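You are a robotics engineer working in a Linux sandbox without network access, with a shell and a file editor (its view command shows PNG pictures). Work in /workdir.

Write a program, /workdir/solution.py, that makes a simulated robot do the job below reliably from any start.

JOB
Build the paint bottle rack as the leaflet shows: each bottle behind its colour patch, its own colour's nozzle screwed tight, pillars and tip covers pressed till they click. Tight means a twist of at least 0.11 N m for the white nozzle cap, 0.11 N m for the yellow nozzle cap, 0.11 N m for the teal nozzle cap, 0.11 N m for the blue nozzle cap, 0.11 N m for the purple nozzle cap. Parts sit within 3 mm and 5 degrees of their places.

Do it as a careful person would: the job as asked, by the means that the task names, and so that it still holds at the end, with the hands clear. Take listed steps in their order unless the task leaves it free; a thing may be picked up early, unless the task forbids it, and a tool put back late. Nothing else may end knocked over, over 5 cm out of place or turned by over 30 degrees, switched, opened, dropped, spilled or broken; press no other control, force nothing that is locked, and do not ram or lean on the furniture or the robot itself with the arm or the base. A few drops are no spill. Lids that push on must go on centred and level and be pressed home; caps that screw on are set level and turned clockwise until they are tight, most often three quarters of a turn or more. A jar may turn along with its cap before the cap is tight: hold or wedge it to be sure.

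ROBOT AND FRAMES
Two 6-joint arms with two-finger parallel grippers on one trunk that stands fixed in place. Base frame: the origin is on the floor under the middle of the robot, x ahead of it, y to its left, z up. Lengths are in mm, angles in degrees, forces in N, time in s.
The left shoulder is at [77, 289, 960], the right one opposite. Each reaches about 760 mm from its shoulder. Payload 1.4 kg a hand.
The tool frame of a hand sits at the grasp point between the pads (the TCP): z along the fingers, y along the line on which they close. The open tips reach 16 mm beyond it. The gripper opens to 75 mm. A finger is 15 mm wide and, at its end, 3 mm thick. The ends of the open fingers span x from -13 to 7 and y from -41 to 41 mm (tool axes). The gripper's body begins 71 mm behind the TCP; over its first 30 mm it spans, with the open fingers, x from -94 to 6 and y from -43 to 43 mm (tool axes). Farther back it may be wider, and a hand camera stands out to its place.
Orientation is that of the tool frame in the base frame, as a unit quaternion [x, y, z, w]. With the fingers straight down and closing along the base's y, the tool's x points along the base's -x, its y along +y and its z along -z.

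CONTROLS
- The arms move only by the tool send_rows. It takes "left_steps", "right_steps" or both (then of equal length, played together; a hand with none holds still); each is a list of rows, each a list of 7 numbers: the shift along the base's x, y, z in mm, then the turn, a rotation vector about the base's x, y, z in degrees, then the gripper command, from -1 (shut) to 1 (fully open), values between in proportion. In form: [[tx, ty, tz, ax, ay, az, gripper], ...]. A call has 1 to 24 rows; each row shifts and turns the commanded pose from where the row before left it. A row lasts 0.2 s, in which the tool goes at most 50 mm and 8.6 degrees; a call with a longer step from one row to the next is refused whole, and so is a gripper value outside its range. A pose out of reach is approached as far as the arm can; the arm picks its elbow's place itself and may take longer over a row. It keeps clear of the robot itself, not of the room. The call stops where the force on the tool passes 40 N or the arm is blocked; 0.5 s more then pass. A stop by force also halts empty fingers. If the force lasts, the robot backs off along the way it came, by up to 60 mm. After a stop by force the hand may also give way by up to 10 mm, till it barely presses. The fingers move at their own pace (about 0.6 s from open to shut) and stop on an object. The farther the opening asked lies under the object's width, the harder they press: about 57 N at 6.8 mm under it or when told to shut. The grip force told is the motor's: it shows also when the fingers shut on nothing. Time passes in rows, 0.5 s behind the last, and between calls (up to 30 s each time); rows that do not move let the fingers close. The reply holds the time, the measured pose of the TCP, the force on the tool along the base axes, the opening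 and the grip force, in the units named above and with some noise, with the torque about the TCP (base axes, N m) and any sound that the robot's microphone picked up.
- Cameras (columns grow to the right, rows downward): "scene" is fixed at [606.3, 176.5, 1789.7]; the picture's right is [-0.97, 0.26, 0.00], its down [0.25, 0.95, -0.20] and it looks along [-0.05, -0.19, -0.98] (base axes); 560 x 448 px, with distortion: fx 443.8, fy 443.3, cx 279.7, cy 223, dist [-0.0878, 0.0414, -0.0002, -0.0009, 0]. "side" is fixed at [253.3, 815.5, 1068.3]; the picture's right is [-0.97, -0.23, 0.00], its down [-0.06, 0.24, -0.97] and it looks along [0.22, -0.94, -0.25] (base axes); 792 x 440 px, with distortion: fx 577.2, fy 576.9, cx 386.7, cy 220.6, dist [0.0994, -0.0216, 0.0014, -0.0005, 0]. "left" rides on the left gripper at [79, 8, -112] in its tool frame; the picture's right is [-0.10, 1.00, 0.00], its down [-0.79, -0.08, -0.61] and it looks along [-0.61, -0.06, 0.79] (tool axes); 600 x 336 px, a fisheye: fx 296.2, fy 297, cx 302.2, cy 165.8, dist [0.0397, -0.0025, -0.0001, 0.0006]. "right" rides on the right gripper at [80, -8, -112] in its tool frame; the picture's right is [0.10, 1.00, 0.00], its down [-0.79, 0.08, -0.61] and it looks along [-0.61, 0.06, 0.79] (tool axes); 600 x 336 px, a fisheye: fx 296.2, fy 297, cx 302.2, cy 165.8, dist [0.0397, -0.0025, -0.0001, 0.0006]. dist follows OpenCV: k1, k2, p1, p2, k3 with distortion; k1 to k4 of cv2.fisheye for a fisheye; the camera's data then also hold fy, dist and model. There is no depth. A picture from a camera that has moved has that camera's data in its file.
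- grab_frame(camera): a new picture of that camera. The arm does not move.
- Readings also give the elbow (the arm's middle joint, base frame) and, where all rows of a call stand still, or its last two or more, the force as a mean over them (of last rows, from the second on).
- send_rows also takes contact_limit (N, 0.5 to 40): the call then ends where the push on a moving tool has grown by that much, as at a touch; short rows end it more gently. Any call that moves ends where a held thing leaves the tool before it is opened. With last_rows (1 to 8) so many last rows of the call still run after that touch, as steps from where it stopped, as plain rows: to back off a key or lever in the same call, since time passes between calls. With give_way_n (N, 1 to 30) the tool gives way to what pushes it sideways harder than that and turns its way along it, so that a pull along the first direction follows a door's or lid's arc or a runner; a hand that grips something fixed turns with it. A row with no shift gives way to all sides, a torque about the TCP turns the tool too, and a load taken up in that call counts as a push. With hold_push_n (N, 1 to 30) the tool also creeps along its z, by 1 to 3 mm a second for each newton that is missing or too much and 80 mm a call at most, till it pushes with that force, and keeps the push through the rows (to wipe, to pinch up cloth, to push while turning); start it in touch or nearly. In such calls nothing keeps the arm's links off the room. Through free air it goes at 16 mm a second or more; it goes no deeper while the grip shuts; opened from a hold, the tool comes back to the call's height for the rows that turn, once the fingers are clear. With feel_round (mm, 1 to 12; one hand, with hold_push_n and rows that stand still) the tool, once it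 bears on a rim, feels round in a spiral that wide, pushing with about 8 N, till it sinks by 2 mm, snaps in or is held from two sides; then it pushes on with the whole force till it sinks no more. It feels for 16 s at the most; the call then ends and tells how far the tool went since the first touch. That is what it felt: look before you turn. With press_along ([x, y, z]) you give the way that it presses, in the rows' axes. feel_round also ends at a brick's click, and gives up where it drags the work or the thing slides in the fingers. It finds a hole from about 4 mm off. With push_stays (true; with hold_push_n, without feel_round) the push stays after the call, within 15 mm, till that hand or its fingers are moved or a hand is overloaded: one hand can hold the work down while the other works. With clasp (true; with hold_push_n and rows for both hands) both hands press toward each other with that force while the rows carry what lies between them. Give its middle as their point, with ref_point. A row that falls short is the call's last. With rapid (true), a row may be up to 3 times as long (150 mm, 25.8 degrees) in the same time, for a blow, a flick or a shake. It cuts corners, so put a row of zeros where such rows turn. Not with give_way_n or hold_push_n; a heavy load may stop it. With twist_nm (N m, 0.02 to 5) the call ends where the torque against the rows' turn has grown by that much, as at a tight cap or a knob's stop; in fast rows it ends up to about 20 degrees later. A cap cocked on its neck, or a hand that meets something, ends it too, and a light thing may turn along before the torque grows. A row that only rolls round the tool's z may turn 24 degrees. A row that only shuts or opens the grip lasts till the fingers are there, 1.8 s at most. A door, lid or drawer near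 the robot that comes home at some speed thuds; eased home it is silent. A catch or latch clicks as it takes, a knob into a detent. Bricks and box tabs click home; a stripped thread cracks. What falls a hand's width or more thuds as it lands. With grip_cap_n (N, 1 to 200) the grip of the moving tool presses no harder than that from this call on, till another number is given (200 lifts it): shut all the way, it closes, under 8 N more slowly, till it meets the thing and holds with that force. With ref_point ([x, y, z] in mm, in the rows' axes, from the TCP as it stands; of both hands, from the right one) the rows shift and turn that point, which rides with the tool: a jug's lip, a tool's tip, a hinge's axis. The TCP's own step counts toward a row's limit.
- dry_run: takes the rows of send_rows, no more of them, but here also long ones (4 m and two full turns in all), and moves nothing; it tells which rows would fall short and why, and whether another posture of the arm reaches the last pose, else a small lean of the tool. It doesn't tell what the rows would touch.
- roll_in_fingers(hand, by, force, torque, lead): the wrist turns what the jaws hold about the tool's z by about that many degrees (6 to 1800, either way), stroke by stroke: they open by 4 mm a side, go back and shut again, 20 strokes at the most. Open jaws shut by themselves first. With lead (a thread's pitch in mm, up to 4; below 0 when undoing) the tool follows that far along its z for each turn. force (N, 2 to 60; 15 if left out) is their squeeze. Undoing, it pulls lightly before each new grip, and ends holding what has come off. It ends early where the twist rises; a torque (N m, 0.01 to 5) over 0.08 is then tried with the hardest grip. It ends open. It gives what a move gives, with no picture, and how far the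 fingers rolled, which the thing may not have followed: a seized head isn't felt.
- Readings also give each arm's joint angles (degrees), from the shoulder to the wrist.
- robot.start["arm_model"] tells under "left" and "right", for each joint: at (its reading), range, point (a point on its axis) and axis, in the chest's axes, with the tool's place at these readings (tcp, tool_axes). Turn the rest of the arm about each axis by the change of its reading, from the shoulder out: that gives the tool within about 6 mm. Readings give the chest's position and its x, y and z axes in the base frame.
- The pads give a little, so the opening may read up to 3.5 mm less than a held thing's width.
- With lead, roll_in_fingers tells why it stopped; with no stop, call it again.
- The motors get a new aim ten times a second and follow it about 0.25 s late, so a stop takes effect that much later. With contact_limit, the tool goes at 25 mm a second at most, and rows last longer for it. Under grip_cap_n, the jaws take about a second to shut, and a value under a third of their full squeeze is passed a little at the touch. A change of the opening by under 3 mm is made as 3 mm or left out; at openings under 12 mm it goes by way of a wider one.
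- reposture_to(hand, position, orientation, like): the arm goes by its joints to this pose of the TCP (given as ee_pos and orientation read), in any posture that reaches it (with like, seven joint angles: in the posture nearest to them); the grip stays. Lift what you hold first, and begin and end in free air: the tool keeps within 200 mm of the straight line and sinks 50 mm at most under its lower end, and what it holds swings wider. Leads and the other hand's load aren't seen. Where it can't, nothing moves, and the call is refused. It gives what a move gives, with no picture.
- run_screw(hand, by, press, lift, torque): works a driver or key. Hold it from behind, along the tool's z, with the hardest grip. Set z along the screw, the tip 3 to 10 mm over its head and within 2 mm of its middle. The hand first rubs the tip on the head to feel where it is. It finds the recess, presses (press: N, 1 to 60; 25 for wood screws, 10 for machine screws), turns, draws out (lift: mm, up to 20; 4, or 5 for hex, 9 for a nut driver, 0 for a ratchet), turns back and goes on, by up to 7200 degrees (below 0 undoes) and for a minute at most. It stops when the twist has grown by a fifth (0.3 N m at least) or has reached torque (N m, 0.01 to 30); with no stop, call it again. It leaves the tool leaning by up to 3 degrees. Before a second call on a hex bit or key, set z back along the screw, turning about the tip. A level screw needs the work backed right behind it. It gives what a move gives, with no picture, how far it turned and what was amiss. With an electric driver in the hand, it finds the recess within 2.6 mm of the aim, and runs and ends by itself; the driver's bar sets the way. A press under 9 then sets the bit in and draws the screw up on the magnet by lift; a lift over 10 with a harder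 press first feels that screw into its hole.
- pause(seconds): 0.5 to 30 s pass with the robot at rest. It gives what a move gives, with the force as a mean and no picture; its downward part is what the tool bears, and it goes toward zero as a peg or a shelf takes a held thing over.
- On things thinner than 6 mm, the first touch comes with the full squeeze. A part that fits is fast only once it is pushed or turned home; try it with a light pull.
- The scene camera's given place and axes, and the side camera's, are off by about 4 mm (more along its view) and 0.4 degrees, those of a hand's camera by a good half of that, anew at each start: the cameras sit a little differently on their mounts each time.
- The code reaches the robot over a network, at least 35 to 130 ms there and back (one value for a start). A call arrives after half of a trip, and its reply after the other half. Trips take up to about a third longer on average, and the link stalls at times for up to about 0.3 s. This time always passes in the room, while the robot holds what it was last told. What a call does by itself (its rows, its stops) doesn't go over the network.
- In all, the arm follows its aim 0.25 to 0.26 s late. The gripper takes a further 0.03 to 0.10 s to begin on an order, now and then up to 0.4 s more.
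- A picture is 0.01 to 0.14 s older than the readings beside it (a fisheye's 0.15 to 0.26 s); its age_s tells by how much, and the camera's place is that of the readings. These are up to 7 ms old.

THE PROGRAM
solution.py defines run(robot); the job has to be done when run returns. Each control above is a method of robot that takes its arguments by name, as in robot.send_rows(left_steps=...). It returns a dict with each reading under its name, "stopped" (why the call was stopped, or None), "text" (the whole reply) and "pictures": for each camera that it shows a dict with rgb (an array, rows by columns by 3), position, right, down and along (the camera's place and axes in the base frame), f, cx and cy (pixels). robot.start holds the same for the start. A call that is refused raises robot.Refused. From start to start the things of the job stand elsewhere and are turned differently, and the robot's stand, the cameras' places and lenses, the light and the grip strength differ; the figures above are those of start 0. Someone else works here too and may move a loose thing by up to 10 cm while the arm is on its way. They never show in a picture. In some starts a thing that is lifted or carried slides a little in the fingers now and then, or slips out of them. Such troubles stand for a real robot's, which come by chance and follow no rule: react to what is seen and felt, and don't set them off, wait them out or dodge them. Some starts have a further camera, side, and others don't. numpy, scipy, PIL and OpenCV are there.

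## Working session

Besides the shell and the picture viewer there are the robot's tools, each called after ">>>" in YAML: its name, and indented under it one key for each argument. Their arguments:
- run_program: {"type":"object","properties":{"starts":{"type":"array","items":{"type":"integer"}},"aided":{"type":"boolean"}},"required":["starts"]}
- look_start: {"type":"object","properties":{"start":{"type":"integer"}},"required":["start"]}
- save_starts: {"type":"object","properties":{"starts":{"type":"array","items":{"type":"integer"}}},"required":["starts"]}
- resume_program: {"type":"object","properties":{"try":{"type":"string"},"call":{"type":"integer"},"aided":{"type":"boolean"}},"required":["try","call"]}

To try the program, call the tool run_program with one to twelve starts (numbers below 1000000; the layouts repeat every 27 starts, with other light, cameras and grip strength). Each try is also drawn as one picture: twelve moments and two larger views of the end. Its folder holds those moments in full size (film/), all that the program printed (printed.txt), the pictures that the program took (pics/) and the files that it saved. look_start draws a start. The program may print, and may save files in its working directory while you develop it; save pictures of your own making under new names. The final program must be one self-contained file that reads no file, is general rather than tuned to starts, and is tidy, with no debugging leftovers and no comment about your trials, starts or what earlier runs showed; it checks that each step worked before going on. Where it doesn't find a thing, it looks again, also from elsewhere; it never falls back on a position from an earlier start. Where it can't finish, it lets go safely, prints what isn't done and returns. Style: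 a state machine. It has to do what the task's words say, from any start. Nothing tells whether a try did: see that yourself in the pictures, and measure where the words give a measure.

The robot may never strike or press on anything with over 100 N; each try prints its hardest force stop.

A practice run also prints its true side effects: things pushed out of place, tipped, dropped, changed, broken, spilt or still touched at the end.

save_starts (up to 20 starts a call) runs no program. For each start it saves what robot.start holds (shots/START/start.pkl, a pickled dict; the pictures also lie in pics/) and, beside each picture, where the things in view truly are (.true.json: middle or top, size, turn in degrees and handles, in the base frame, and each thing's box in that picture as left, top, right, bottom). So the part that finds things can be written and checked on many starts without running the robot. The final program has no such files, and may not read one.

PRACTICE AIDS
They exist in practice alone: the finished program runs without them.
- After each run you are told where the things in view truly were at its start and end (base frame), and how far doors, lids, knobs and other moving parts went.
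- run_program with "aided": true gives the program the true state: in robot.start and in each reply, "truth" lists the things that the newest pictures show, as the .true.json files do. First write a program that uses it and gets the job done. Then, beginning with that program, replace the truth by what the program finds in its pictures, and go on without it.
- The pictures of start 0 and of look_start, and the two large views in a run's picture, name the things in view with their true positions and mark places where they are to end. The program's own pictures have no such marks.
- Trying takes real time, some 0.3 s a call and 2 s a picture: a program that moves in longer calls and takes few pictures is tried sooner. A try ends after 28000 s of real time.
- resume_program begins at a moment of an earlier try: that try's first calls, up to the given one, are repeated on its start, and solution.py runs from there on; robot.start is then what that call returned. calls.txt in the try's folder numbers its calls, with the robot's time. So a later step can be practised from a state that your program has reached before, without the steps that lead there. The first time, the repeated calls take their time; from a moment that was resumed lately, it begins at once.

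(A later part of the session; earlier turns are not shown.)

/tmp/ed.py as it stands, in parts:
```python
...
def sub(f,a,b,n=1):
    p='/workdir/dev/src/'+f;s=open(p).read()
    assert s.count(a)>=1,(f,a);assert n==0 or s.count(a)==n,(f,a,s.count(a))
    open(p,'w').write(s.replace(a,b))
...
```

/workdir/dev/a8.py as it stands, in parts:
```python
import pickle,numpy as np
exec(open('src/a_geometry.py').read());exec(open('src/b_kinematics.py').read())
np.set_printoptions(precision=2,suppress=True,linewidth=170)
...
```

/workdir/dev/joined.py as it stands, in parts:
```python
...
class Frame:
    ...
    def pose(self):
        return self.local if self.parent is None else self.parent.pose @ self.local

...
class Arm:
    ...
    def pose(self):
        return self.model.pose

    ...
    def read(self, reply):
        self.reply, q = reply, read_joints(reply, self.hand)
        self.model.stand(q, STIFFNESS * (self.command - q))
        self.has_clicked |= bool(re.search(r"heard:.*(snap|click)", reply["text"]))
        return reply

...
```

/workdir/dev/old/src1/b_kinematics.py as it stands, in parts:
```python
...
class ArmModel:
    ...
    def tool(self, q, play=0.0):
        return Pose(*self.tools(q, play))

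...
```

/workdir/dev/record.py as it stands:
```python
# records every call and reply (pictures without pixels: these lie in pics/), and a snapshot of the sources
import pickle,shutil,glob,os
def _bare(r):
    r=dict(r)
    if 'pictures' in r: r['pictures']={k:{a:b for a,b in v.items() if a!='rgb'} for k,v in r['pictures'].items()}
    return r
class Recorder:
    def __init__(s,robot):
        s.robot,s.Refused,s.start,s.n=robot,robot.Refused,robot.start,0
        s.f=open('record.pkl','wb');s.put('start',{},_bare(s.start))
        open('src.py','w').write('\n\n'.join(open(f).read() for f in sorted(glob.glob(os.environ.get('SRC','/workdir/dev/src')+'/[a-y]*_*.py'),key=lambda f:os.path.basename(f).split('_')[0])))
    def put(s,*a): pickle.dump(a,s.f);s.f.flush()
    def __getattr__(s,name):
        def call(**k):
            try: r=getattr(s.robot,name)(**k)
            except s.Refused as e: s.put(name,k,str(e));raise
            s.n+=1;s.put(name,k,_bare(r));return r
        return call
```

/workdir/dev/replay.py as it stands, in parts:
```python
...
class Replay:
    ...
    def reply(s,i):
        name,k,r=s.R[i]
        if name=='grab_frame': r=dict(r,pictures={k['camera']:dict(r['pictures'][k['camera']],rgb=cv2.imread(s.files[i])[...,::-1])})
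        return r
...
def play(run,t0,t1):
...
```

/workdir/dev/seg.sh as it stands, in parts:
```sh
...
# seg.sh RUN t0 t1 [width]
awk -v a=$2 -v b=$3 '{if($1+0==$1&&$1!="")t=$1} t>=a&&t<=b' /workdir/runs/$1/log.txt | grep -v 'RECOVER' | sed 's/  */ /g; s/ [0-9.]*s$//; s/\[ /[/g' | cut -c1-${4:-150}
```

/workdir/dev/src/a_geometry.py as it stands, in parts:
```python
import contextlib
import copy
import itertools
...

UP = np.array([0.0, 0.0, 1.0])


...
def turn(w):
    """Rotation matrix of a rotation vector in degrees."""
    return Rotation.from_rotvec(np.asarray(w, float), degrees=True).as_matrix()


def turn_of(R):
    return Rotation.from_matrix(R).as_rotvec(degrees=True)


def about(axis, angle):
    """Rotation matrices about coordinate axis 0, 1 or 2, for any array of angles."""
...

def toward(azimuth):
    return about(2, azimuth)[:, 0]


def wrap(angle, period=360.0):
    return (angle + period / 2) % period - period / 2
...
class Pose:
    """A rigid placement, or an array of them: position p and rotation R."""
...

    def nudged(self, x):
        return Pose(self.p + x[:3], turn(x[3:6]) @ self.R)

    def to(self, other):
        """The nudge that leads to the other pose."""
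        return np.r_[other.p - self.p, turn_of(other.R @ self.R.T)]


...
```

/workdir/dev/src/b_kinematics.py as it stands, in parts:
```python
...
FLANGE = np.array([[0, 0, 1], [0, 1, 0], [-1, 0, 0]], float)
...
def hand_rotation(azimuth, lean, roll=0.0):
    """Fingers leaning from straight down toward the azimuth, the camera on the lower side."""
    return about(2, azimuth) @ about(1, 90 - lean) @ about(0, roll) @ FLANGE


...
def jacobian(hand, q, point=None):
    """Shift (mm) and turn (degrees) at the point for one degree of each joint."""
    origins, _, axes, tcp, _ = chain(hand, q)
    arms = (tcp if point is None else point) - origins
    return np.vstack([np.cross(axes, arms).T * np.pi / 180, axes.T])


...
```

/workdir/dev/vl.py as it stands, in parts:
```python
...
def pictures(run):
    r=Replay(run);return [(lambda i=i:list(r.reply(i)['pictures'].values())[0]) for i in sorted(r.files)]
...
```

```bash
cd /workdir && cat dev/src/aa_belief.py dev/src/b_kinematics.py; sed -n 62,200p dev/src/d_shapes.py
```

```text
class Belief:
    """A Kalman filter over the poses of all frames and the errors of the arms."""

    def __init__(self):
        self.frames, self.covariance = [], np.zeros((0, 0))

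    def enrol(self, frame, size):
        self.frames.append(frame)
        self.covariance = np.pad(self.covariance, (0, size))
        return slice(len(self.covariance) - size, len(self.covariance))

    def sensitivity(self, frame, observer=None):
        """How each unknown moves a frame as seen from another one."""
        H, back = np.zeros((6, len(self.covariance))), frame.pose.inv()
        for sign, link in ((1, frame), (-1, observer)):
            while link is not None:
                H[:, link.slot] += sign * carry(back @ link.pose) @ link.motion()
                link = link.parent
        return H

    def between(self, frame, observer=None):
        H = self.sensitivity(frame, observer)
        return H @ self.covariance @ H.T

    def update(self, frame, observer, information, pull, trust=True):
        """Take in a measurement of a frame from an observer; without trust only the estimates move."""
        H = self.sensitivity(frame, observer)
        shared = self.covariance @ H.T
        gain = shared @ np.linalg.inv(np.eye(6) + information @ H @ shared)
        if trust:
            gained = gain @ information @ shared.T
            self.covariance -= (gained + gained.T) / 2
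        change = gain @ pull
        for other in self.frames:
            other.adjust(change[other.slot])


class Frame:
    """A frame that rides on its parent, or stands in the room, at a pose that is known only roughly."""

    def __init__(self, belief, local, parent=None, spreads=0.0, size=6):
        self.belief, self.local, self.parent = belief, local, parent
        self.slot = belief.enrol(self, size)
        self.restart(np.eye(size) * np.square(spreads))

    @property
    def pose(self):
        return self.local if self.parent is None else self.parent.pose @ self.local

    def motion(self):
        return np.eye(6)

    def adjust(self, change):
        if change.any():
            self.local = self.local @ stepped(change)

    def restart(self, covariance):
        everything = self.belief.covariance
        everything[self.slot] = everything[:, self.slot] = 0
        everything[self.slot, self.slot] = covariance

    def take_after(self, source, parent=None):
        """Take over the present pose of a frame, with all that is known of it, and ride on the parent from now on."""
        H, everything = self.belief.sensitivity(source, parent), self.belief.covariance
        self.local, self.parent = source.pose if parent is None else parent.pose.inv() @ source.pose, parent
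        shared = H @ everything
        everything[self.slot], everything[:, self.slot] = shared, shared.T
        everything[self.slot, self.slot] = shared @ H.T
SIDE = {"left": 1.0, "right": -1.0}
JOINT_RANGE = np.array([[-148, 173], [-88, 118], [21, 175], [-88, 88], [2, 178], [-118, 118]], float)
LINKS = np.array([[20, 0, 0], [0, 0, 264], [245, 0, 60], [74, 0, 0], [0, 0, 0], [166.3, 0, -44]], float)
LINK_MASS = np.array([0, 1.4, 1.0, 0.45, 0.4, 0.7])
LINK_CENTRE = np.array([[0, 0, 0], [0, 0, 132], [122, 0, 30], [37, 0, 0], [30, 0, 0], [90, 0, 0]], float)
FLANGE = np.array([[0, 0, 1], [0, 1, 0], [-1, 0, 0]], float)
STIFFNESS = np.array([1.4, 1.4, 1.4, 0.175, 0.175, 0.175])  # N m a degree
FRICTION = np.array([0.23, 1.2, 0.65, 0.6, 0.55, 0.55])  # degrees by which a command has to lead a joint to move it
GEAR_PLAY = 0.16
SHOULDER = np.eye(6)[1]


def hand_rotation(azimuth, lean, roll=0.0):
    """Fingers leaning from straight down toward the azimuth, the camera on the lower side."""
    return about(2, azimuth) @ about(1, 90 - lean) @ about(0, roll) @ FLANGE


def shoulder(hand):
    return np.array([60.0, 300.0 * SIDE[hand], 960.0])


def chain(hand, q):
    """Origins, frames and axes of the six joints and the tool's place, for any array of joint vectors."""
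    s = SIDE[hand]
    q = np.asarray(q, float)
    p = np.broadcast_to(shoulder(hand), q.shape[:-1] + (3,))
    R = np.eye(3)
    origins, frames, axes = [], [], []
    for j, (axis, sign, zero) in enumerate(((2, -s, 0), (1, 1, 0), (1, 1, 90), (1, 1, 0), (2, s, 90), (0, -s, 0))):
        R = R @ about(axis, sign * (q[..., j] - zero))
        origins.append(p)
        frames.append(R)
        axes.append(sign * R[..., axis])
        p = p + R @ LINKS[j]
    return np.stack(origins, -2), np.stack(frames, -3), np.stack(axes, -2), p, R @ FLANGE


def forward(hand, q):
    return Pose(*chain(hand, q)[3:])


def jacobian(hand, q, point=None):
    """Shift (mm) and turn (degrees) at the point for one degree of each joint."""
    origins, _, axes, tcp, _ = chain(hand, q)
    arms = (tcp if point is None else point) - origins
    return np.vstack([np.cross(axes, arms).T * np.pi / 180, axes.T])


def gravity_torque(hand, q):
    origins, frames, axes, _, _ = chain(hand, q)
    centres = origins + np.einsum("...jab,jb->...ja", frames, LINK_CENTRE)
    mass = LINK_MASS[::-1].cumsum()[::-1]
    moment = np.flip(np.flip(centres * LINK_MASS[:, None], -2).cumsum(-2), -2) - origins * mass[:, None]
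    return (axes * np.cross(moment, -0.00981 * UP)).sum(-1)


def inverse(hand, pose):
    """Joint angles for any array of tool poses; the elbow reads below its range where the arm is too short."""
    s = SIDE[hand]
    wrist = pose.p - 44 * pose.R[..., 0] - 166.3 * pose.R[..., 2] - shoulder(hand)
    azimuth = heading(wrist)
    local = about(2, -azimuth) @ pose.R
    yaw = np.degrees(np.arcsin(np.clip(local[..., 1, 2], -1, 1)))
    pitch = wrap(np.degrees(np.arctan2(-local[..., 2, 2], local[..., 0, 2])) - 90) + 90
    roll = np.degrees(np.arctan2(-local[..., 1, 0], local[..., 1, 1]))
    out = np.hypot(wrist[..., 0], wrist[..., 1]) - 20 - 74 * np.cos(np.radians(pitch))
    up = wrist[..., 2] + 74 * np.sin(np.radians(pitch))
    upper, fore = 264.0, np.hypot(245, 60)
    bend = np.arccos(np.clip((out * out + up * up - upper * upper - fore * fore) / (2 * upper * fore), -1, 1))
    q1 = np.degrees(np.arctan2(out, up) - np.arctan2(fore * np.sin(bend), upper + fore * np.cos(bend)))
    q2 = np.degrees(bend + np.arctan2(60, 245))
    return np.stack([-s * azimuth, q1, q2, pitch - q1 - q2 + 90, 90 + s * yaw, s * roll], -1)


def joint_margin(q):
    return np.minimum(q - JOINT_RANGE[:, 0], JOINT_RANGE[:, 1] - q).min(-1)


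def freedom(q):
    """How far the arm is from its limits: degrees for the joints, millimetres of spare reach for the elbow."""
    spare = 515.5 - 516.2 * np.cos(np.radians(q[..., 2] - 13.8) / 2)
    return np.minimum(np.minimum(joint_margin(q), spare), 76 - abs(q[..., 4] - 90))


def read_joints(reply, hand):
    """Joint angles refined with the finer readings of the tool's pose."""
    q = np.array(reply[hand + "_joint angles"], float)[[0, 1, 3, 4, 5, 6]]
    tool = forward(hand, q)
    R = Rotation.from_quat(reply[hand + "_orientation"]).as_matrix()
    weight = np.array([20.0] * 3 + [20.0] * 3)
    miss = np.r_[reply[hand + "_ee_pos"] - tool.p, turn_of(R @ tool.R.T)] * weight
    A = np.vstack([jacobian(hand, q) * weight[:, None], 30 * np.eye(6)])
    return q + np.linalg.lstsq(A, np.r_[miss, np.zeros(6)], rcond=None)[0]


class ArmModel(Frame):
    """The tool's true frame for given joint readings, and the camera that rides on it.

    Each joint has an error of its zero, a give under load, play in its gears, and a rest that drifts with the posture.
    """

    EXPECTED = np.array([[0] * 6, [0.06, 0.05, 0.045, 0.38, 0.5, 0.4], [0.14, 0.01, 0.01, 0.01, 0.02, 0.02], [0] * 6])
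    SPREADS = np.array([[1, 3, 3, 3, 3, 3], [0.03, 0.02, 0.025, 0.1, 0.15, 0.15], [0.03, 0.02, 0.02, 0.02, 0.02, 0.02],
                        [0.08, 0.08, 0.08, 0.12, 0.12, 0.12]])
    FOOT_SPREADS = [12, 12, 12, 2, 2, 2]
    MOUNT_SPREADS = [1.2, 1.2, 2.5, 0.2, 0.2, 0.2]

    def __init__(self, belief, hand):
        s = SIDE[hand]
        self.hand, self.errors = hand, self.EXPECTED.copy()
        self.q, self.play, self.strain = np.zeros((3, 6))
        foot = Frame(belief, Pose(shoulder(hand)), None, self.FOOT_SPREADS)
        super().__init__(belief, Pose(), foot, self.SPREADS.ravel(), self.SPREADS.size)
        view = np.array([[-0.0975 * s, -0.7873, -0.6089], [0.9953, -0.077 * s, -0.0597 * s], [0, -0.6118, 0.791]])
        self.mount = Pose([79.5, 7.7 * s, -112.4], Rotation.from_matrix(view).as_matrix())
        self.camera = Frame(belief, self.mount, self, self.MOUNT_SPREADS)

    def causes(self, q, strain):
        return np.stack(np.broadcast_arrays(1.0, gravity_torque(self.hand, q) - strain, self.play, 1.0), -2)

    def bend(self, q, strain=0.0):
        """True joint angles less their readings, when the motors push with this much torque beyond the arm's weight."""
        return (self.causes(q, strain) * self.errors).sum(-2)

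    def from_foot(self, q, strain=0.0):
        return forward(self.hand, q + self.bend(q, strain)).shifted(-shoulder(self.hand))

    def tools(self, q):
        return self.parent.pose @ self.from_foot(q)

    def joints(self, pose):
        """Joint readings at which the tool truly has this pose."""
        bent = inverse(self.hand, (self.parent.pose.inv() @ pose).shifted(shoulder(self.hand)))
        return bent - self.bend(bent - self.errors[0])

    def lost_motion(self, way):
        """How far each motor has to turn the given way before its link follows."""
        return self.errors[2] * (way + abs(way) * self.play)

    def stand(self, q, strain, last_way=0.0):
        """Take new readings; the farther the joints went, the less is known of the drift."""
        went = abs(q - self.q)
        kept = np.exp(-np.linalg.norm(went) / 40 - np.minimum(went, 0.2))
        drift, covariance = np.arange(self.slot.stop - 6, self.slot.stop), self.belief.covariance
        covariance[drift] *= kept[:, None]
        covariance[:, drift] *= kept
        covariance[drift, drift] += (1 - kept ** 2) * self.SPREADS[-1] ** 2
        self.errors[-1] *= kept
        self.play = np.where(last_way, -last_way, np.clip(self.play - (q - self.q) / GEAR_PLAY, -1, 1))
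        self.q, self.strain = q, strain
        self.local = self.from_foot(q, strain)

    def motion(self):
        J = np.kron(np.eye(2), self.local.R.T) @ jacobian(self.hand, self.q + self.bend(self.q))
        return np.hstack([J * cause for cause in self.causes(self.q, self.strain)])

    def adjust(self, change):
        self.errors = self.errors + change.reshape(-1, 6)
        self.local = self.from_foot(self.q, self.strain)
def finger_points(opening):
    """Points on both fingers, in tool axes."""
    points = []
    for z, back, thick in FINGER:
        for x in np.linspace(back, FINGER_EDGE, 3 if z > 6 else 4 if z > -25 else 6):
            points += [[x, s * (opening / 2 + t), z] for s in (-1, 1) for t in (0, thick)]
    return np.array(points)


def body_balls(hand):
    """Balls (x, y, z, radius) that fill the gripper's body, its motors and its camera, in tool axes."""
    y = 8.3 * SIDE[hand]
    balls = [[x, v, -74.5, 13] for x in np.linspace(-84, -4, 6) for v in np.linspace(-33, 33, 5)]
    balls += [[-44, 0, z, 31] for z in (-100, -125, -150, -172)] + [[-83, 0, -97, 18]]
    balls += [[x, y / 2, -124, 8] for x in range(-10, 80, 11)] + [[86.2, y, -121.1, 12]]
    balls += [[86.2 + dx, y + dy, -121.1 + dz, 2] for dy in (-11, 11) for dx, dz in ((15, 2), (-15, -2), (2, -15), (-2, 15))]
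    return np.array(balls, float)


def link_balls(hand, q):
    """Balls round the wrist motors and the forearm, in the base frame."""
    origins, frames, _, _, _ = chain(hand, q)
    elbow, pitch, yaw = origins[..., 2, :], origins[..., 3, :], origins[..., 4, :]
    centres = [yaw + 70 * frames[..., 3, :, 2], pitch + 30 * frames[..., 3, :, 2]]
    centres += [pitch + t * (elbow - pitch) for t in (0, 0.2, 0.4, 0.6, 0.8, 1)]
    return np.stack(centres, -2), np.array([40, 45] + [48] * 6, float)


def gaps(points, solids, limit=30.0, radii=0.0):
    """Smallest gap to the solids for each set of balls (points: sets by balls by 3)."""
    gap, radii = np.full(len(points), limit), np.broadcast_to(radii, points.shape[1])
    for solid in solids:
        reach = abs(solid.pose.R) @ solid.half + limit
        near = (abs(points - solid.pose.p) < reach + radii[:, None]).all(-1)
        sets, balls = np.nonzero(near)
        np.minimum.at(gap, sets, solid.distance(points[sets, balls]) - radii[balls])
    return gap
```

```bash
cd /workdir && cat dev/src/e_parts.py
```

```text
COLOURS = ("white", "yellow", "teal", "blue", "purple")
PAINT = {"white": (200, 200, 200), "yellow": (195, 165, 30), "teal": (25, 145, 155), "blue": (45, 90, 175),
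         "purple": (95, 65, 160), "dark": (55, 55, 62)}
TINTS = COLOURS + ("dark", "wood", "pale", "bare", "hollow")
ANY, SKIP = np.zeros(3), np.full(3, np.nan)
LIGHTER = unit([1, 1, 1])
X, Y = np.eye(3)[:2]

BASE_TOP = 742.6
SLOTS = dict(zip(COLOURS, (120.0, 60.0, 0.0, -60.0, -120.0)))
STUDS = [np.array([x, y, 0.0]) for x in (18, -18) for y in (161, -161)]
PILLAR_BODY = 42.0
DECK_THICK = 8.0


def leaving(colour):
    """The step in colour on leaving a part of this colour for a light background."""
    step = np.array([200, 195, 185]) - PAINT[colour]
    return ANY if colour == "white" else unit(step - 0.8 * step.mean())


class Shape:
    """The edges and colours that a thing shows and the room that it takes, in its own frame.

    A ridge is a row of: point, direction, the normals of the faces on both sides, the way across,
    rounding, and the colour steps expected where it is an outline and where both faces show.
    A flank is a row of: point on an upright axis, radius, slope and the expected colour step.
    A spot is a row of: point on the surface, its normal and the number of its tint.
    """

    def __init__(self, solids):
        self.solids = solids
        self.ridges, self.flanks, self.spots = np.zeros((0, 22)), np.zeros((0, 8)), np.zeros((0, 7))

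    def add_spots(self, tint, xs, ys, zs, normal=UP, copies=1):
        """A grid of spots, and copies of it turned evenly about the upright axis."""
        points = np.array(list(itertools.product(xs, ys, zs)), float)
        for R in about(2, np.arange(copies) * 360 / copies):
            rest = np.tile(np.r_[R @ unit(normal), TINTS.index(tint)], (len(points), 1))
            self.spots = np.vstack([self.spots, np.hstack([points @ R.T, rest])])
        return self

    def add_ridges(self, points, along, face, other, across, rounding=0.0, outline=SKIP, crease=SKIP):
        columns = [np.broadcast_to(c, points.shape) for c in (points, along, face, other, across, outline, crease)]
        self.ridges = np.vstack([self.ridges, np.hstack(columns + [np.full((len(points), 1), rounding)])])

    def add_line(self, a, b, spacing, *faces, **steps):
        a, b = np.array(a, float), np.array(b, float)
        count = max(2, int(np.linalg.norm(b - a) / spacing))
        self.add_ridges(a + np.outer((np.arange(count) + 0.5) / count, b - a), unit(b - a), *faces, **steps)

    def add_rectangle(self, centre, half, spacing, wall=1, face=UP, trim=1.0, **steps):
        """A level outline: of a block (wall 1), of a hole (wall -1) or of a print (wall 0)."""
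        for out, along in ((X, Y), (-X, Y), (Y, X), (-Y, X)):
            middle, end = centre + out * np.r_[half, 0], along * (np.r_[half, 0] - trim)
            self.add_line(middle - end, middle + end, spacing, face, wall * out if wall else face, (wall or 1) * out, **steps)
        return self

    def add_circle(self, centre, radius, face, other, **steps):
        """Faces are given as (outward, upward) normals."""
        frames = about(2, np.arange(0, 360, 360 / int(10 + 2 * radius)))
        face, other = (frames @ unit([f[0], 0, f[1]]) for f in (face, other))
        self.add_ridges(centre + radius * frames[:, :, 0], frames[:, :, 1], face, other, other - face, **steps)

    def add_turned(self, profile, step, centre=np.zeros(3)):
        """A body of revolution from (radius, height) points, bottom first."""
        points = np.array([(0, profile[0][1])] + list(profile) + [(0, profile[-1][1])], float)
        runs = np.diff(points, axis=0)
        normals = unit(runs[:, ::-1] * [1, -1])
        for i, (radius, z) in enumerate(points[1:-1]):
            if runs[i, 0] * runs[i + 1, 1] - runs[i, 1] * runs[i + 1, 0] > 0:
                self.add_circle(centre + z * UP, radius, normals[i], normals[i + 1], outline=step)
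        for start, run in zip(points, runs):
            count = int(round(run[1] / 2))
            for t in (np.arange(count) + 0.5) / max(count, 1):
                radius, z = start + t * run
                self.flanks = np.vstack([self.flanks, np.r_[centre + z * UP, radius, -run[0] / run[1], step]])
        return self

    def add_hollow(self, radius):
        """The dark opening in the underside of a round part."""
        self.add_circle(np.zeros(3), radius, (0, -1), (0, -1), crease=LIGHTER)
        self.ridges[-int(10 + 2 * radius):, 12:15] = unit(self.ridges[-int(10 + 2 * radius):, :3])
        return self.add_spots("hollow", [0.5 * radius], [0], [0], -UP, 8)

    def at(self, pose):
        """The same shape, without its flanks, as part of another frame."""
        shape = Shape([solid.at(pose) for solid in self.solids])
        ways = self.ridges[:, 3:15].reshape(-1, 4, 3) @ pose.R.T
        shape.ridges = np.hstack([pose(self.ridges[:, :3]), ways.reshape(-1, 12), self.ridges[:, 15:]])
        shape.spots = np.hstack([pose(self.spots[:, :3]), self.spots[:, 3:6] @ pose.R.T, self.spots[:, 6:]])
        return shape

    def edges(self, eye):
        """Points, directions, outward ways and colour steps of the edges that show from the eye."""
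        point, along, face, other, across, outline, crease, rounding = np.split(self.ridges, range(3, 22, 3), 1)
        sight = unit(eye - point)
        front, other_front = (face * sight).sum(1) > 0.02, (other * sight).sum(1) > 0.02
        normal = unit(np.cross(along, sight))
        is_outline = (front != other_front)[:, None]
        normal *= np.sign((normal * np.where(is_outline, face + other, across)).sum(1, keepdims=True))
        step = np.where(is_outline, outline, crease)
        rows = [np.hstack([point + rounding * normal, along, normal, step])[(front | other_front) & ~np.isnan(step[:, 0])]]
        centre, radius, slope, step = np.split(self.flanks, (3, 4, 5), 1)
        sight = eye - centre
        cosine = (radius - slope * sight[:, 2:]) / (np.hypot(sight[:, :1], sight[:, 1:2]) + 1e-6)
        level = unit(sight * [1, 1, 0])
        for side in (-1, 1):
            out = cosine * level + side * np.sqrt(np.maximum(1 - cosine ** 2, 0)) * np.cross(UP, level)
            rows.append(np.hstack([centre + radius * out, unit(UP - slope * out), out, step])[abs(cosine[:, 0]) < 0.98])
        rows = np.vstack(rows)
        for solid in self.solids:
            rows = rows[~solid.hides(rows[:, :3], eye, -0.3)]
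        return np.split(rows, (3, 6, 9), 1)


def base_shape():
    shape = Shape([box(-54.7, 39.4, -177, 177, TABLE - BASE_TOP, -0.6)] + [cylinder(3.6, 0, 10, *stud[:2]) for stud in STUDS])
    shape.add_rectangle([-7.65, 0, -2.1], [45.55, 175.55], 5, rounding=2.1, outline=ANY)
    for colour in COLOURS[1:]:
        shape.add_rectangle([-42.85, 1.0013 * SLOTS[colour] + 0.15, -0.2], [8.4, 26.07], 3.5, wall=0, crease=leaving(colour))
        shape.add_spots(colour, [-48, -38], SLOTS[colour] + np.linspace(-22, 22, 4), [0])
    for stud in STUDS:
        shape.add_turned([(3.88, 0), (3.88, 9.93), (2.48, 11.7)], ANY, stud)
    return shape


def deck_shape():
    bars = [box(-29, 29, y + 21.3, y + 38.7, 0, DECK_THICK) for y in (-120, -60, 0, 60)]
    rails = [box(x - 3.85, x + 3.85, -174, 174, 0, DECK_THICK) for x in (-25.15, 25.15)]
    shape = Shape(bars + rails + [box(-29, 29, y - 16.35, y + 16.35, 0, DECK_THICK) for y in (-157.65, 157.65)])
    top = DECK_THICK * UP
    shape.add_rectangle(top, [28.85, 174.1], 6, outline=unit([-0.5, 0, 1]), crease=-LIGHTER)
    for y in SLOTS.values():
        shape.add_rectangle(top + y * Y, [21.35, 21.35], 6, wall=-1, trim=2, crease=-LIGHTER)
    for stud in STUDS:
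        shape.add_circle(top + stud, 4.6, (0, 1), (-1, 0), crease=-LIGHTER)
    shape.add_spots("wood", [-25, 25], range(-120, 121, 30), [DECK_THICK])
    return shape.add_spots("wood", [-10, 10], [26, 34, 86, 94, 147, 158, 169], [DECK_THICK], copies=2)


def pillar_shape():
    shape = Shape([cylinder(8.85, 0, PILLAR_BODY), cylinder(3.92, PILLAR_BODY, 52.3)])
    shape.add_spots("dark", [7.5], [0], np.linspace(2, 40, 5), X, 10).add_spots("dark", [2], [0], [45, 48, 51], X, 5)
    return shape.add_turned([(8.85, 0), (8.85, PILLAR_BODY), (3.92, PILLAR_BODY), (3.92, 51.85), (2.05, 53.8)], LIGHTER)


def cap_shape(colour):
    shape = Shape([cylinder(15.3, 0, 16.1), cylinder(3, 15.6, 40.7)])
    shape.add_spots(colour, [14], [0], [2, 8, 15], X, 14).add_spots(colour, [10], [0], [17], UP, 8)
    shape.add_spots(colour, [1.5], [0], [23, 29, 34, 39], X, 5).add_hollow(12.3)
    profile = [(15.3, 0), (15.3, 15.8), (13.8, 17.2), (6.2, 17.2), (3.5, 30.3), (3.0, 39.7), (1.3, 42.5)]
    return shape.add_turned(profile, leaving(colour))


def cover_shape(colour):
    shape = Shape([cylinder(6.7, 0, 17.8)])
    shape.add_spots(colour, [5.6], [0], np.linspace(1.3, 17, 4), X, 10).add_spots(colour, [3], [0], [18.2], UP, 8).add_hollow(3.75)
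    return shape.add_turned([(6.8, 0), (6.8, 17.1), (4.6, 19.0)], leaving(colour))


def bottle_shape(colour):
    """A square bottle with rounded corners, a coloured sleeve, and a pale label with a dark word on each side."""
    half, rounding, shoulder = 18.9, 4.9, 86
    shape = Shape([box(-17.7, 17.7, -17.7, 17.7, 0, shoulder + 3), cylinder(11.1, shoulder, 108.7)])
    word = [(-7, 67.5, 7, 67.5, 0), (-7, 60.3, 7, 60.3, 180), (-8.8, 61, -8.8, 67, 90), (8.8, 61, 8.8, 67, -90)]
    sleeve = [(-13, 78.4, 13, 78.4, 0), (-12, 53.2, 12, 53.2, 0), (-13.7, 55, -13.7, 74, -90), (13.7, 55, 13.7, 74, 90)]
    prints, spacing, step = (word, 1.8, LIGHTER) if colour == "white" else (sleeve, 3, leaving(colour))
    for R in about(2, np.arange(0, 360, 90)):
        a, b = R.T[:2]
        corner = (half - rounding) * (a + b)
        shape.add_line(corner + 3 * UP, corner + shoulder * UP, 4, a, b, b - a, rounding=rounding, outline=ANY)
        for y0, z0, y1, z1, way in prints:
            shape.add_line(R @ [half, y0, z0], R @ [half, y1, z1], spacing, a, a, R @ about(0, way) @ UP, crease=step)
    shape.add_rectangle(4 * UP, [half - 3.6] * 2, 3, face=-UP, trim=4, rounding=3.6, outline=ANY)
    shape.add_spots("pale", [18], [-13, 0, 13], [87], [1, 0, 1], 4).add_spots(colour, [19], [-12, 0, 12], [18, 33, 47], X, 4)
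    return shape.add_turned([(11.1, 96.2), (11.1, 108.7)], ANY)


def leaflet_shape():
    """The sheet on its stand, known by its outline and by the dark picture of the rack from above."""
    half = 206.6
    face = Shape([box(0, 262, -half, half, -6, 0)])
    face.add_rectangle([131, 0, 0], [131, half], 20, wall=0, crease=ANY)
    face.add_rectangle([56.4, -146.3, 0], [12.1, 45.6], 4, wall=0, crease=LIGHTER)
    face.add_spots("bare", [48, 64], np.linspace(-186, -104, 9), [0]).add_spots("pale", [37, 75], np.linspace(-186, -104, 5), [0])
    face.add_spots("pale", [48, 56, 64], [-201, -196], [0]).add_spots("pale", [12], np.linspace(-200, 200, 9), [0])
    face.add_spots("bare", [12, 24, 36], [-213, 213], [0]).add_spots("pale", [24, 36], [-201, 201], [0])
    shape = face.at(Pose([0, 0, 3.9], about(1, -54.8)))
    shape.solids += [box(8, 40, -half, half, 0, 14), box(40, 125, -half, half, 0, 60)]
    return shape


def fingers_shape():
    """The outline of the open fingers as the hand's camera sees it."""
    shape = Shape([])
    for side in (Y, -Y):
        outer = np.array([[4.5, 41.55, 14], [6.5, 42.4, -2], [6.5, 47.3, -21]]) * (X + side + UP)
        for a, b in zip(outer, outer[1:]):
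            shape.add_line(a, b, 1.5, X, X, side, crease=LIGHTER)
        shape.add_line([-4, 0, 15] + 37.1 * side, [-27, 0, -8] + 38 * side, 2, -side, -side, -X, crease=LIGHTER)
        shape.add_line([5.2, 0, 16] + 38.2 * side, [5.2, 0, 16] + 39.2 * side, 0.2, X, X, UP, crease=LIGHTER)
    return shape
```

```bash
cd /workdir && grep -h "left the tool" runs/0[234]*/log.txt | wc -l; grep "slipped\|left the tool" runs/0[234]*/log.txt | grep -v " read " | sed 's/log.txt://; s/runs.//' | cut -c1-130 | tail -40; grep -n "roll" dev/src/*.py | head; grep -n "nudged\|toward(" dev/trace.py dev/record.py dev/replay.py dev/vl.py | head
```

```text
10
020_start0/    take ['stopped in row 13 (left hand): the held thing left the tool; the commanded pose is now the measured one']
020_start0/STOP stopped in row 13 (left hand): the held thing left the tool; the commanded pose is now the measured one
020_start0/9 stopped in row 13 (left hand): the held thing left the tool; the commanded pose is now the measured one [ 4.6 -6.3  9
033_start55/take: the teal bottle has slipped from the fingers
033_start77/set_down: stopped in row 19 (left hand): the held thing left the tool; the commanded pose is now the measured one
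033_start80/take: the yellow bottle has slipped from the fingers
037_start143/take: the deck has slipped from the fingers
037_start143/take: the teal bottle has slipped from the fingers
037_start143/take: the purple bottle has slipped from the fingers
dev/src/b_kinematics.py:13:def hand_rotation(azimuth, lean, roll=0.0):
dev/src/b_kinematics.py:15:    return about(2, azimuth) @ about(1, 90 - lean) @ about(0, roll) @ FLANGE
dev/src/b_kinematics.py:65:    roll = np.degrees(np.arctan2(-local[..., 1, 0], local[..., 1, 1]))
dev/src/b_kinematics.py:72:    return np.stack([-s * azimuth, q1, q2, pitch - q1 - q2 + 90, 90 + s * yaw, s * roll], -1)
dev/src/f_sight.py:143:        trials = np.vstack([mean, mean + np.roll(NOISE[:count], i, 1) @ root.T])
dev/trace.py:20:    az=heading(R[:,1])-90;z=R[:,2];return '%d/%d'%(wrap(az),np.degrees(np.arctan2(z@toward(az),-z[2])))
```

```bash
cd /workdir && n=$(grep -n "^set_down: stopped" runs/033_start77/log.txt | cut -d: -f1); sed -n $((n-12)),$((n+22))p runs/033_start77/log.txt | grep -v RECOVER | sed 's/  */ /g; s/ [0-9.]*s$//; s/\[ /[/g' | cut -c1-130; tail -2 runs/033_start77/log.txt; for s in 55 80; do n=$(grep -n "slipped" runs/033_start$s/log.txt | cut -d: -f1); sed -n $((n-4)),$((n+10))p runs/033_start$s/log.txt | grep -v RECOVER | sed 's/  */ /g; s/ [0-9.]*s$//; s/\[ /[/g' | cut -c1-130; done
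```

```text
 1244 plan_leg teal cap right 6/56 30/55 hold277 last=False cost 51 to [474. -132. 735.]
 1244 plan_leg purple cap left -19/30 -90/29 hold20 last=False cost 20 to [455. 189. 735.]
 1244 TAKE purple cap cpu 175 
 1292 #143 seen 14 bas:98/105 [-0.3 0.6 -0.4] dec:L22/43 pbot:L85/114 [-0.5 -0.3 1.5] bbot:L57/65 pcap:L62/86 [0.4 -0.7 0.1]
 1301 line_up [-2.5 4.5 -13.7 0.7 1.6 -0.4]
 1303 lower [0.2 -0.3 0.3 -0.6 0.8 -0.5]
 1305 set_opening 0 -> 29.9 58.1N
 1308 #144 seen 8 bas:100/108 [-0.1 -0.7 -0.3] pbot:79/114 [-0.6 -0.9 0.4] pcap:? L32/58
 1308 SET_DOWN purple cap cpu 176 
 1313 read ['stopped in row 19 (left hand): the held thing left the tool; the commanded pose is now the measured one']
 1315 resync left
 1315 TROUBLE at rows:55 < drive:74 < follow:116 < travel:33 < set_down:197 < set_down:106
set_down: stopped in row 19 (left hand): the held thing left the tool; the commanded pose is now the measured one
 1316 set_opening 10 -> 10.0 0.1N
 1318 CHOOSE purple cap cpu 176 ck883
 1318 #145 seen 18 bas:286/287 [0.1 0. 0. ] pbot:51/72 [0.2 0.1 -0. ]
 1318 FIND purple cap cpu 177 
 1318 search purple cap True (array([440., 221., 731.]), np.float64(-0.5))
 1318 CHOOSE purple cap cpu 177 ck884
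 1318 #146 seen 19 bas:287/287 [-0. -0. 0.] pbot:49/72 [0.1 0. -0. ] pcap:91/95 [-0. -0. -0.]
 1318 plan_leg purple cap left -50/20 -90/-7 hold10 last=False cost 18 to [455. 189. 735.]
 1318 TAKE purple cap cpu 180 
 1328 #147 seen 10 bas:87/89 [-0. -0.2 0.1] pil:L28/47 pcap:75/85 [-0.2 -1.4 0. ]
 1333 line_up [-6. 0.6 -13.3 0.5 1.3 -0.5]
 1335 lower [0.9 -1.5 -0.2 0.1 -0.6 -0.5]
 1336 set_opening 0 -> 29.3 58.1N
 1340 #148 seen 8 bas:66/67 [-0.3 -0.4 0. ] pil:L26/47 pcap:54/58 [0. 0.2 0.4]
 1340 SET_DOWN purple cap cpu 181 
 1346 #149 seen 6 bas:28/29 [-1.4 -0.7 -1. ] wbot:L18/23 pil:L23/36 pcap:55/58 [-0. 0.1 0.1]
 1348 line_up [-2.4 1.1 -7.6 0.3 0.5 -0.1]
 1353 lower [1.4 -0.8 -1.2 -0.1 -0.5 -0.2]
 1354 set_opening 39 -> 39.2 0.0N
 1356 #150 seen 6 bas:24/25 [-0.4 0.3 -0.5] ybot:L45/58 pil:L21/35 pcap:84/87 [-1.2 -1.5 0. ]
 1356 CHOOSE purple cap cpu 182 ck916
The rack is built.
 2493 END cpu 285
 746 set_opening 0 -> 38.7 29.8N
 748 read ['stopped in row 6 (left hand): the held thing left the tool; the commanded pose is now the measured one']
 750 resync left
 751 TROUBLE at see_load:184 < lift:178 < take:100
take: the teal bottle has slipped from the fingers
 753 set_opening 10 -> 10.1 0.1N
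 755 CHOOSE teal bottle cpu 124 ck512
 755 #86 seen 19 bas:104/140 [0. -0. 0.]
 755 FIND teal bottle cpu 125 
 755 search teal bottle True (array([284., 369., 774.]), np.float64(1.0))
 755 CHOOSE teal bottle cpu 126 ck513
 755 #87 seen 20 bas:112/140 [0. -0. 0.] bbot:L74/107 tbot:93/130 [0.2 0. -0. ]
 755 plan_leg teal bottle left 23/15 0/14 hold80 last=True cost 10 to [485. 74. 743.]
 755 TAKE teal bottle cpu 127 
 736 set_opening 0 -> 38.6 28.3N
 738 read ['stopped in row 6 (left hand): the held thing left the tool; the commanded pose is now the measured one']
 740 resync left
 741 TROUBLE at see_load:184 < lift:178 < take:100
take: the yellow bottle has slipped from the fingers
 743 set_opening 10 -> 10.0 0.1N
 745 CHOOSE yellow bottle cpu 136 ck561
 745 #87 seen 18 bas:141/141 [-0. 0. -0.]
 745 FIND yellow bottle cpu 136 
 745 search yellow bottle False
 753 #88 seen 7 bas:115/116 [-1.1 -0.3 -0.6] pbot:L47/66 tbot:L52/78
 758 #89 seen 12 bas:20/20 [0.1 0.2 -0.2] pbot:L89/130 bcap:L68/100 wcap:L64/104
 758 search yellow bottle True (array([422., 306., 774.]), np.float64(1.0))
 758 CHOOSE yellow bottle cpu 142 ck572
```

```bash
cd /workdir && cat > /tmp/e.py <<'EOF'
exec(open('/workdir/dev/ed.py').read())
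sub('a_geometry.py','''def toward(azimuth):
    return about(2, azimuth)[:, 0]


''','')
sub('a_geometry.py','''    def nudged(self, x):
        return Pose(self.p + x[:3], turn(x[3:6]) @ self.R)

''','')
sub('a_geometry.py','The nudge that leads to the other pose.','The shift and the turn that lead to the other pose.')
sub('a_geometry.py','''import contextlib
''','''"""Builds the paint bottle rack: pillars, deck, bottles, nozzle caps and tip covers, in that order.

The parts are found by laying models of their edges and colours on the cameras' pictures. One Kalman filter holds the
poses of all parts together with the errors of the soft arms, so each picture also tells where the hand truly is.
Job, at the end of the file, is the state machine. Lengths are in mm, angles in degrees, forces in N.
"""
import contextlib
''')
sub('a_geometry.py','''UP = np.array([0.0, 0.0, 1.0])
''','''# ---- Geometry ----

X, Y, UP = np.eye(3)
''')
sub('e_parts.py','X, Y = np.eye(3)[:2]\n','')
sub('b_kinematics.py','def hand_rotation(azimuth, lean, roll=0.0):','def hand_rotation(azimuth, lean):')
sub('b_kinematics.py',' @ about(0, roll) @ FLANGE',' @ FLANGE')
sub('b_kinematics.py','''    weight = np.array([20.0] * 3 + [20.0] * 3)
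    miss = np.r_[reply[hand + "_ee_pos"] - tool.p, turn_of(R @ tool.R.T)] * weight
    A = np.vstack([jacobian(hand, q) * weight[:, None], 30 * np.eye(6)])
''','''    miss = np.r_[reply[hand + "_ee_pos"] - tool.p, turn_of(R @ tool.R.T)]
    A = np.vstack([jacobian(hand, q), 1.5 * np.eye(6)])
''')
for f,t in dict(aa_belief='What is believed of poses',b_kinematics='Kinematics of the arms',c_arm='Moving an arm',d_shapes='The room that things take',
   e_parts='Models of the parts',f_sight='Reading pictures',g_kinds='The parts',gg_table='Finding and following the parts',h_plans='Planning holds and ways',
   j_hands='Handling',k_fitting='Fitting',m_job='The job').items():
    p='/workdir/dev/src/%s.py'%f;s=open(p).read()
    open(p,'w').write('# ---- %s ----\n\n'%t+s)
EOF
python /tmp/e.py; sed -i 's/z@toward(az)/z@about(2,az)[:,0]/' dev/trace.py; grep -n "hand_rotation([^()]*,[^()]*,[^()]*)" dev/src/*.py dev/trace.py; python dev/build.py | grep -v "unused local"; python dev/mkdev.py; cat > dev/u4.py <<'EOF'
exec(open('/workdir/dev/replay.py').read())
play('040_start160',float(sys.argv[1]),float(sys.argv[2]))
EOF
OMP_NUM_THREADS=1 python dev/u4.py 700 760 | cut -c1-120 | tail -8
```

```text
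unused: []
foreign attrs: ['Refused', 'grab_frame', 'pause', 'reposture_to', 'send_rows', 'start']
2397 lines, longest 145
for run 41
  739    lower [-1.7 -0.   0.2 -0.  -0.   0.3]
  741    set_opening 0 -> 38.8 25.1N
  746    resync right
  746    #85 seen 9 bas:64/64 [0.5 0.6 0.5] bbot:L36/45 tbot:L80/101 [-0.6 -0.5 -5.2] pil:L26/47 0.2s
  746 FIT teal bottle cpu 3 
  754    #86 seen 5 dec:L36/63 tbot:L79/101 [ 1.5  0.4 -2.7] 0.1s
  754    see_load off [ 0.5 -2.8 63.3]
  760    line_up [-2.5 -0.7 -9.2 -0.4  0.  -0. ]
```

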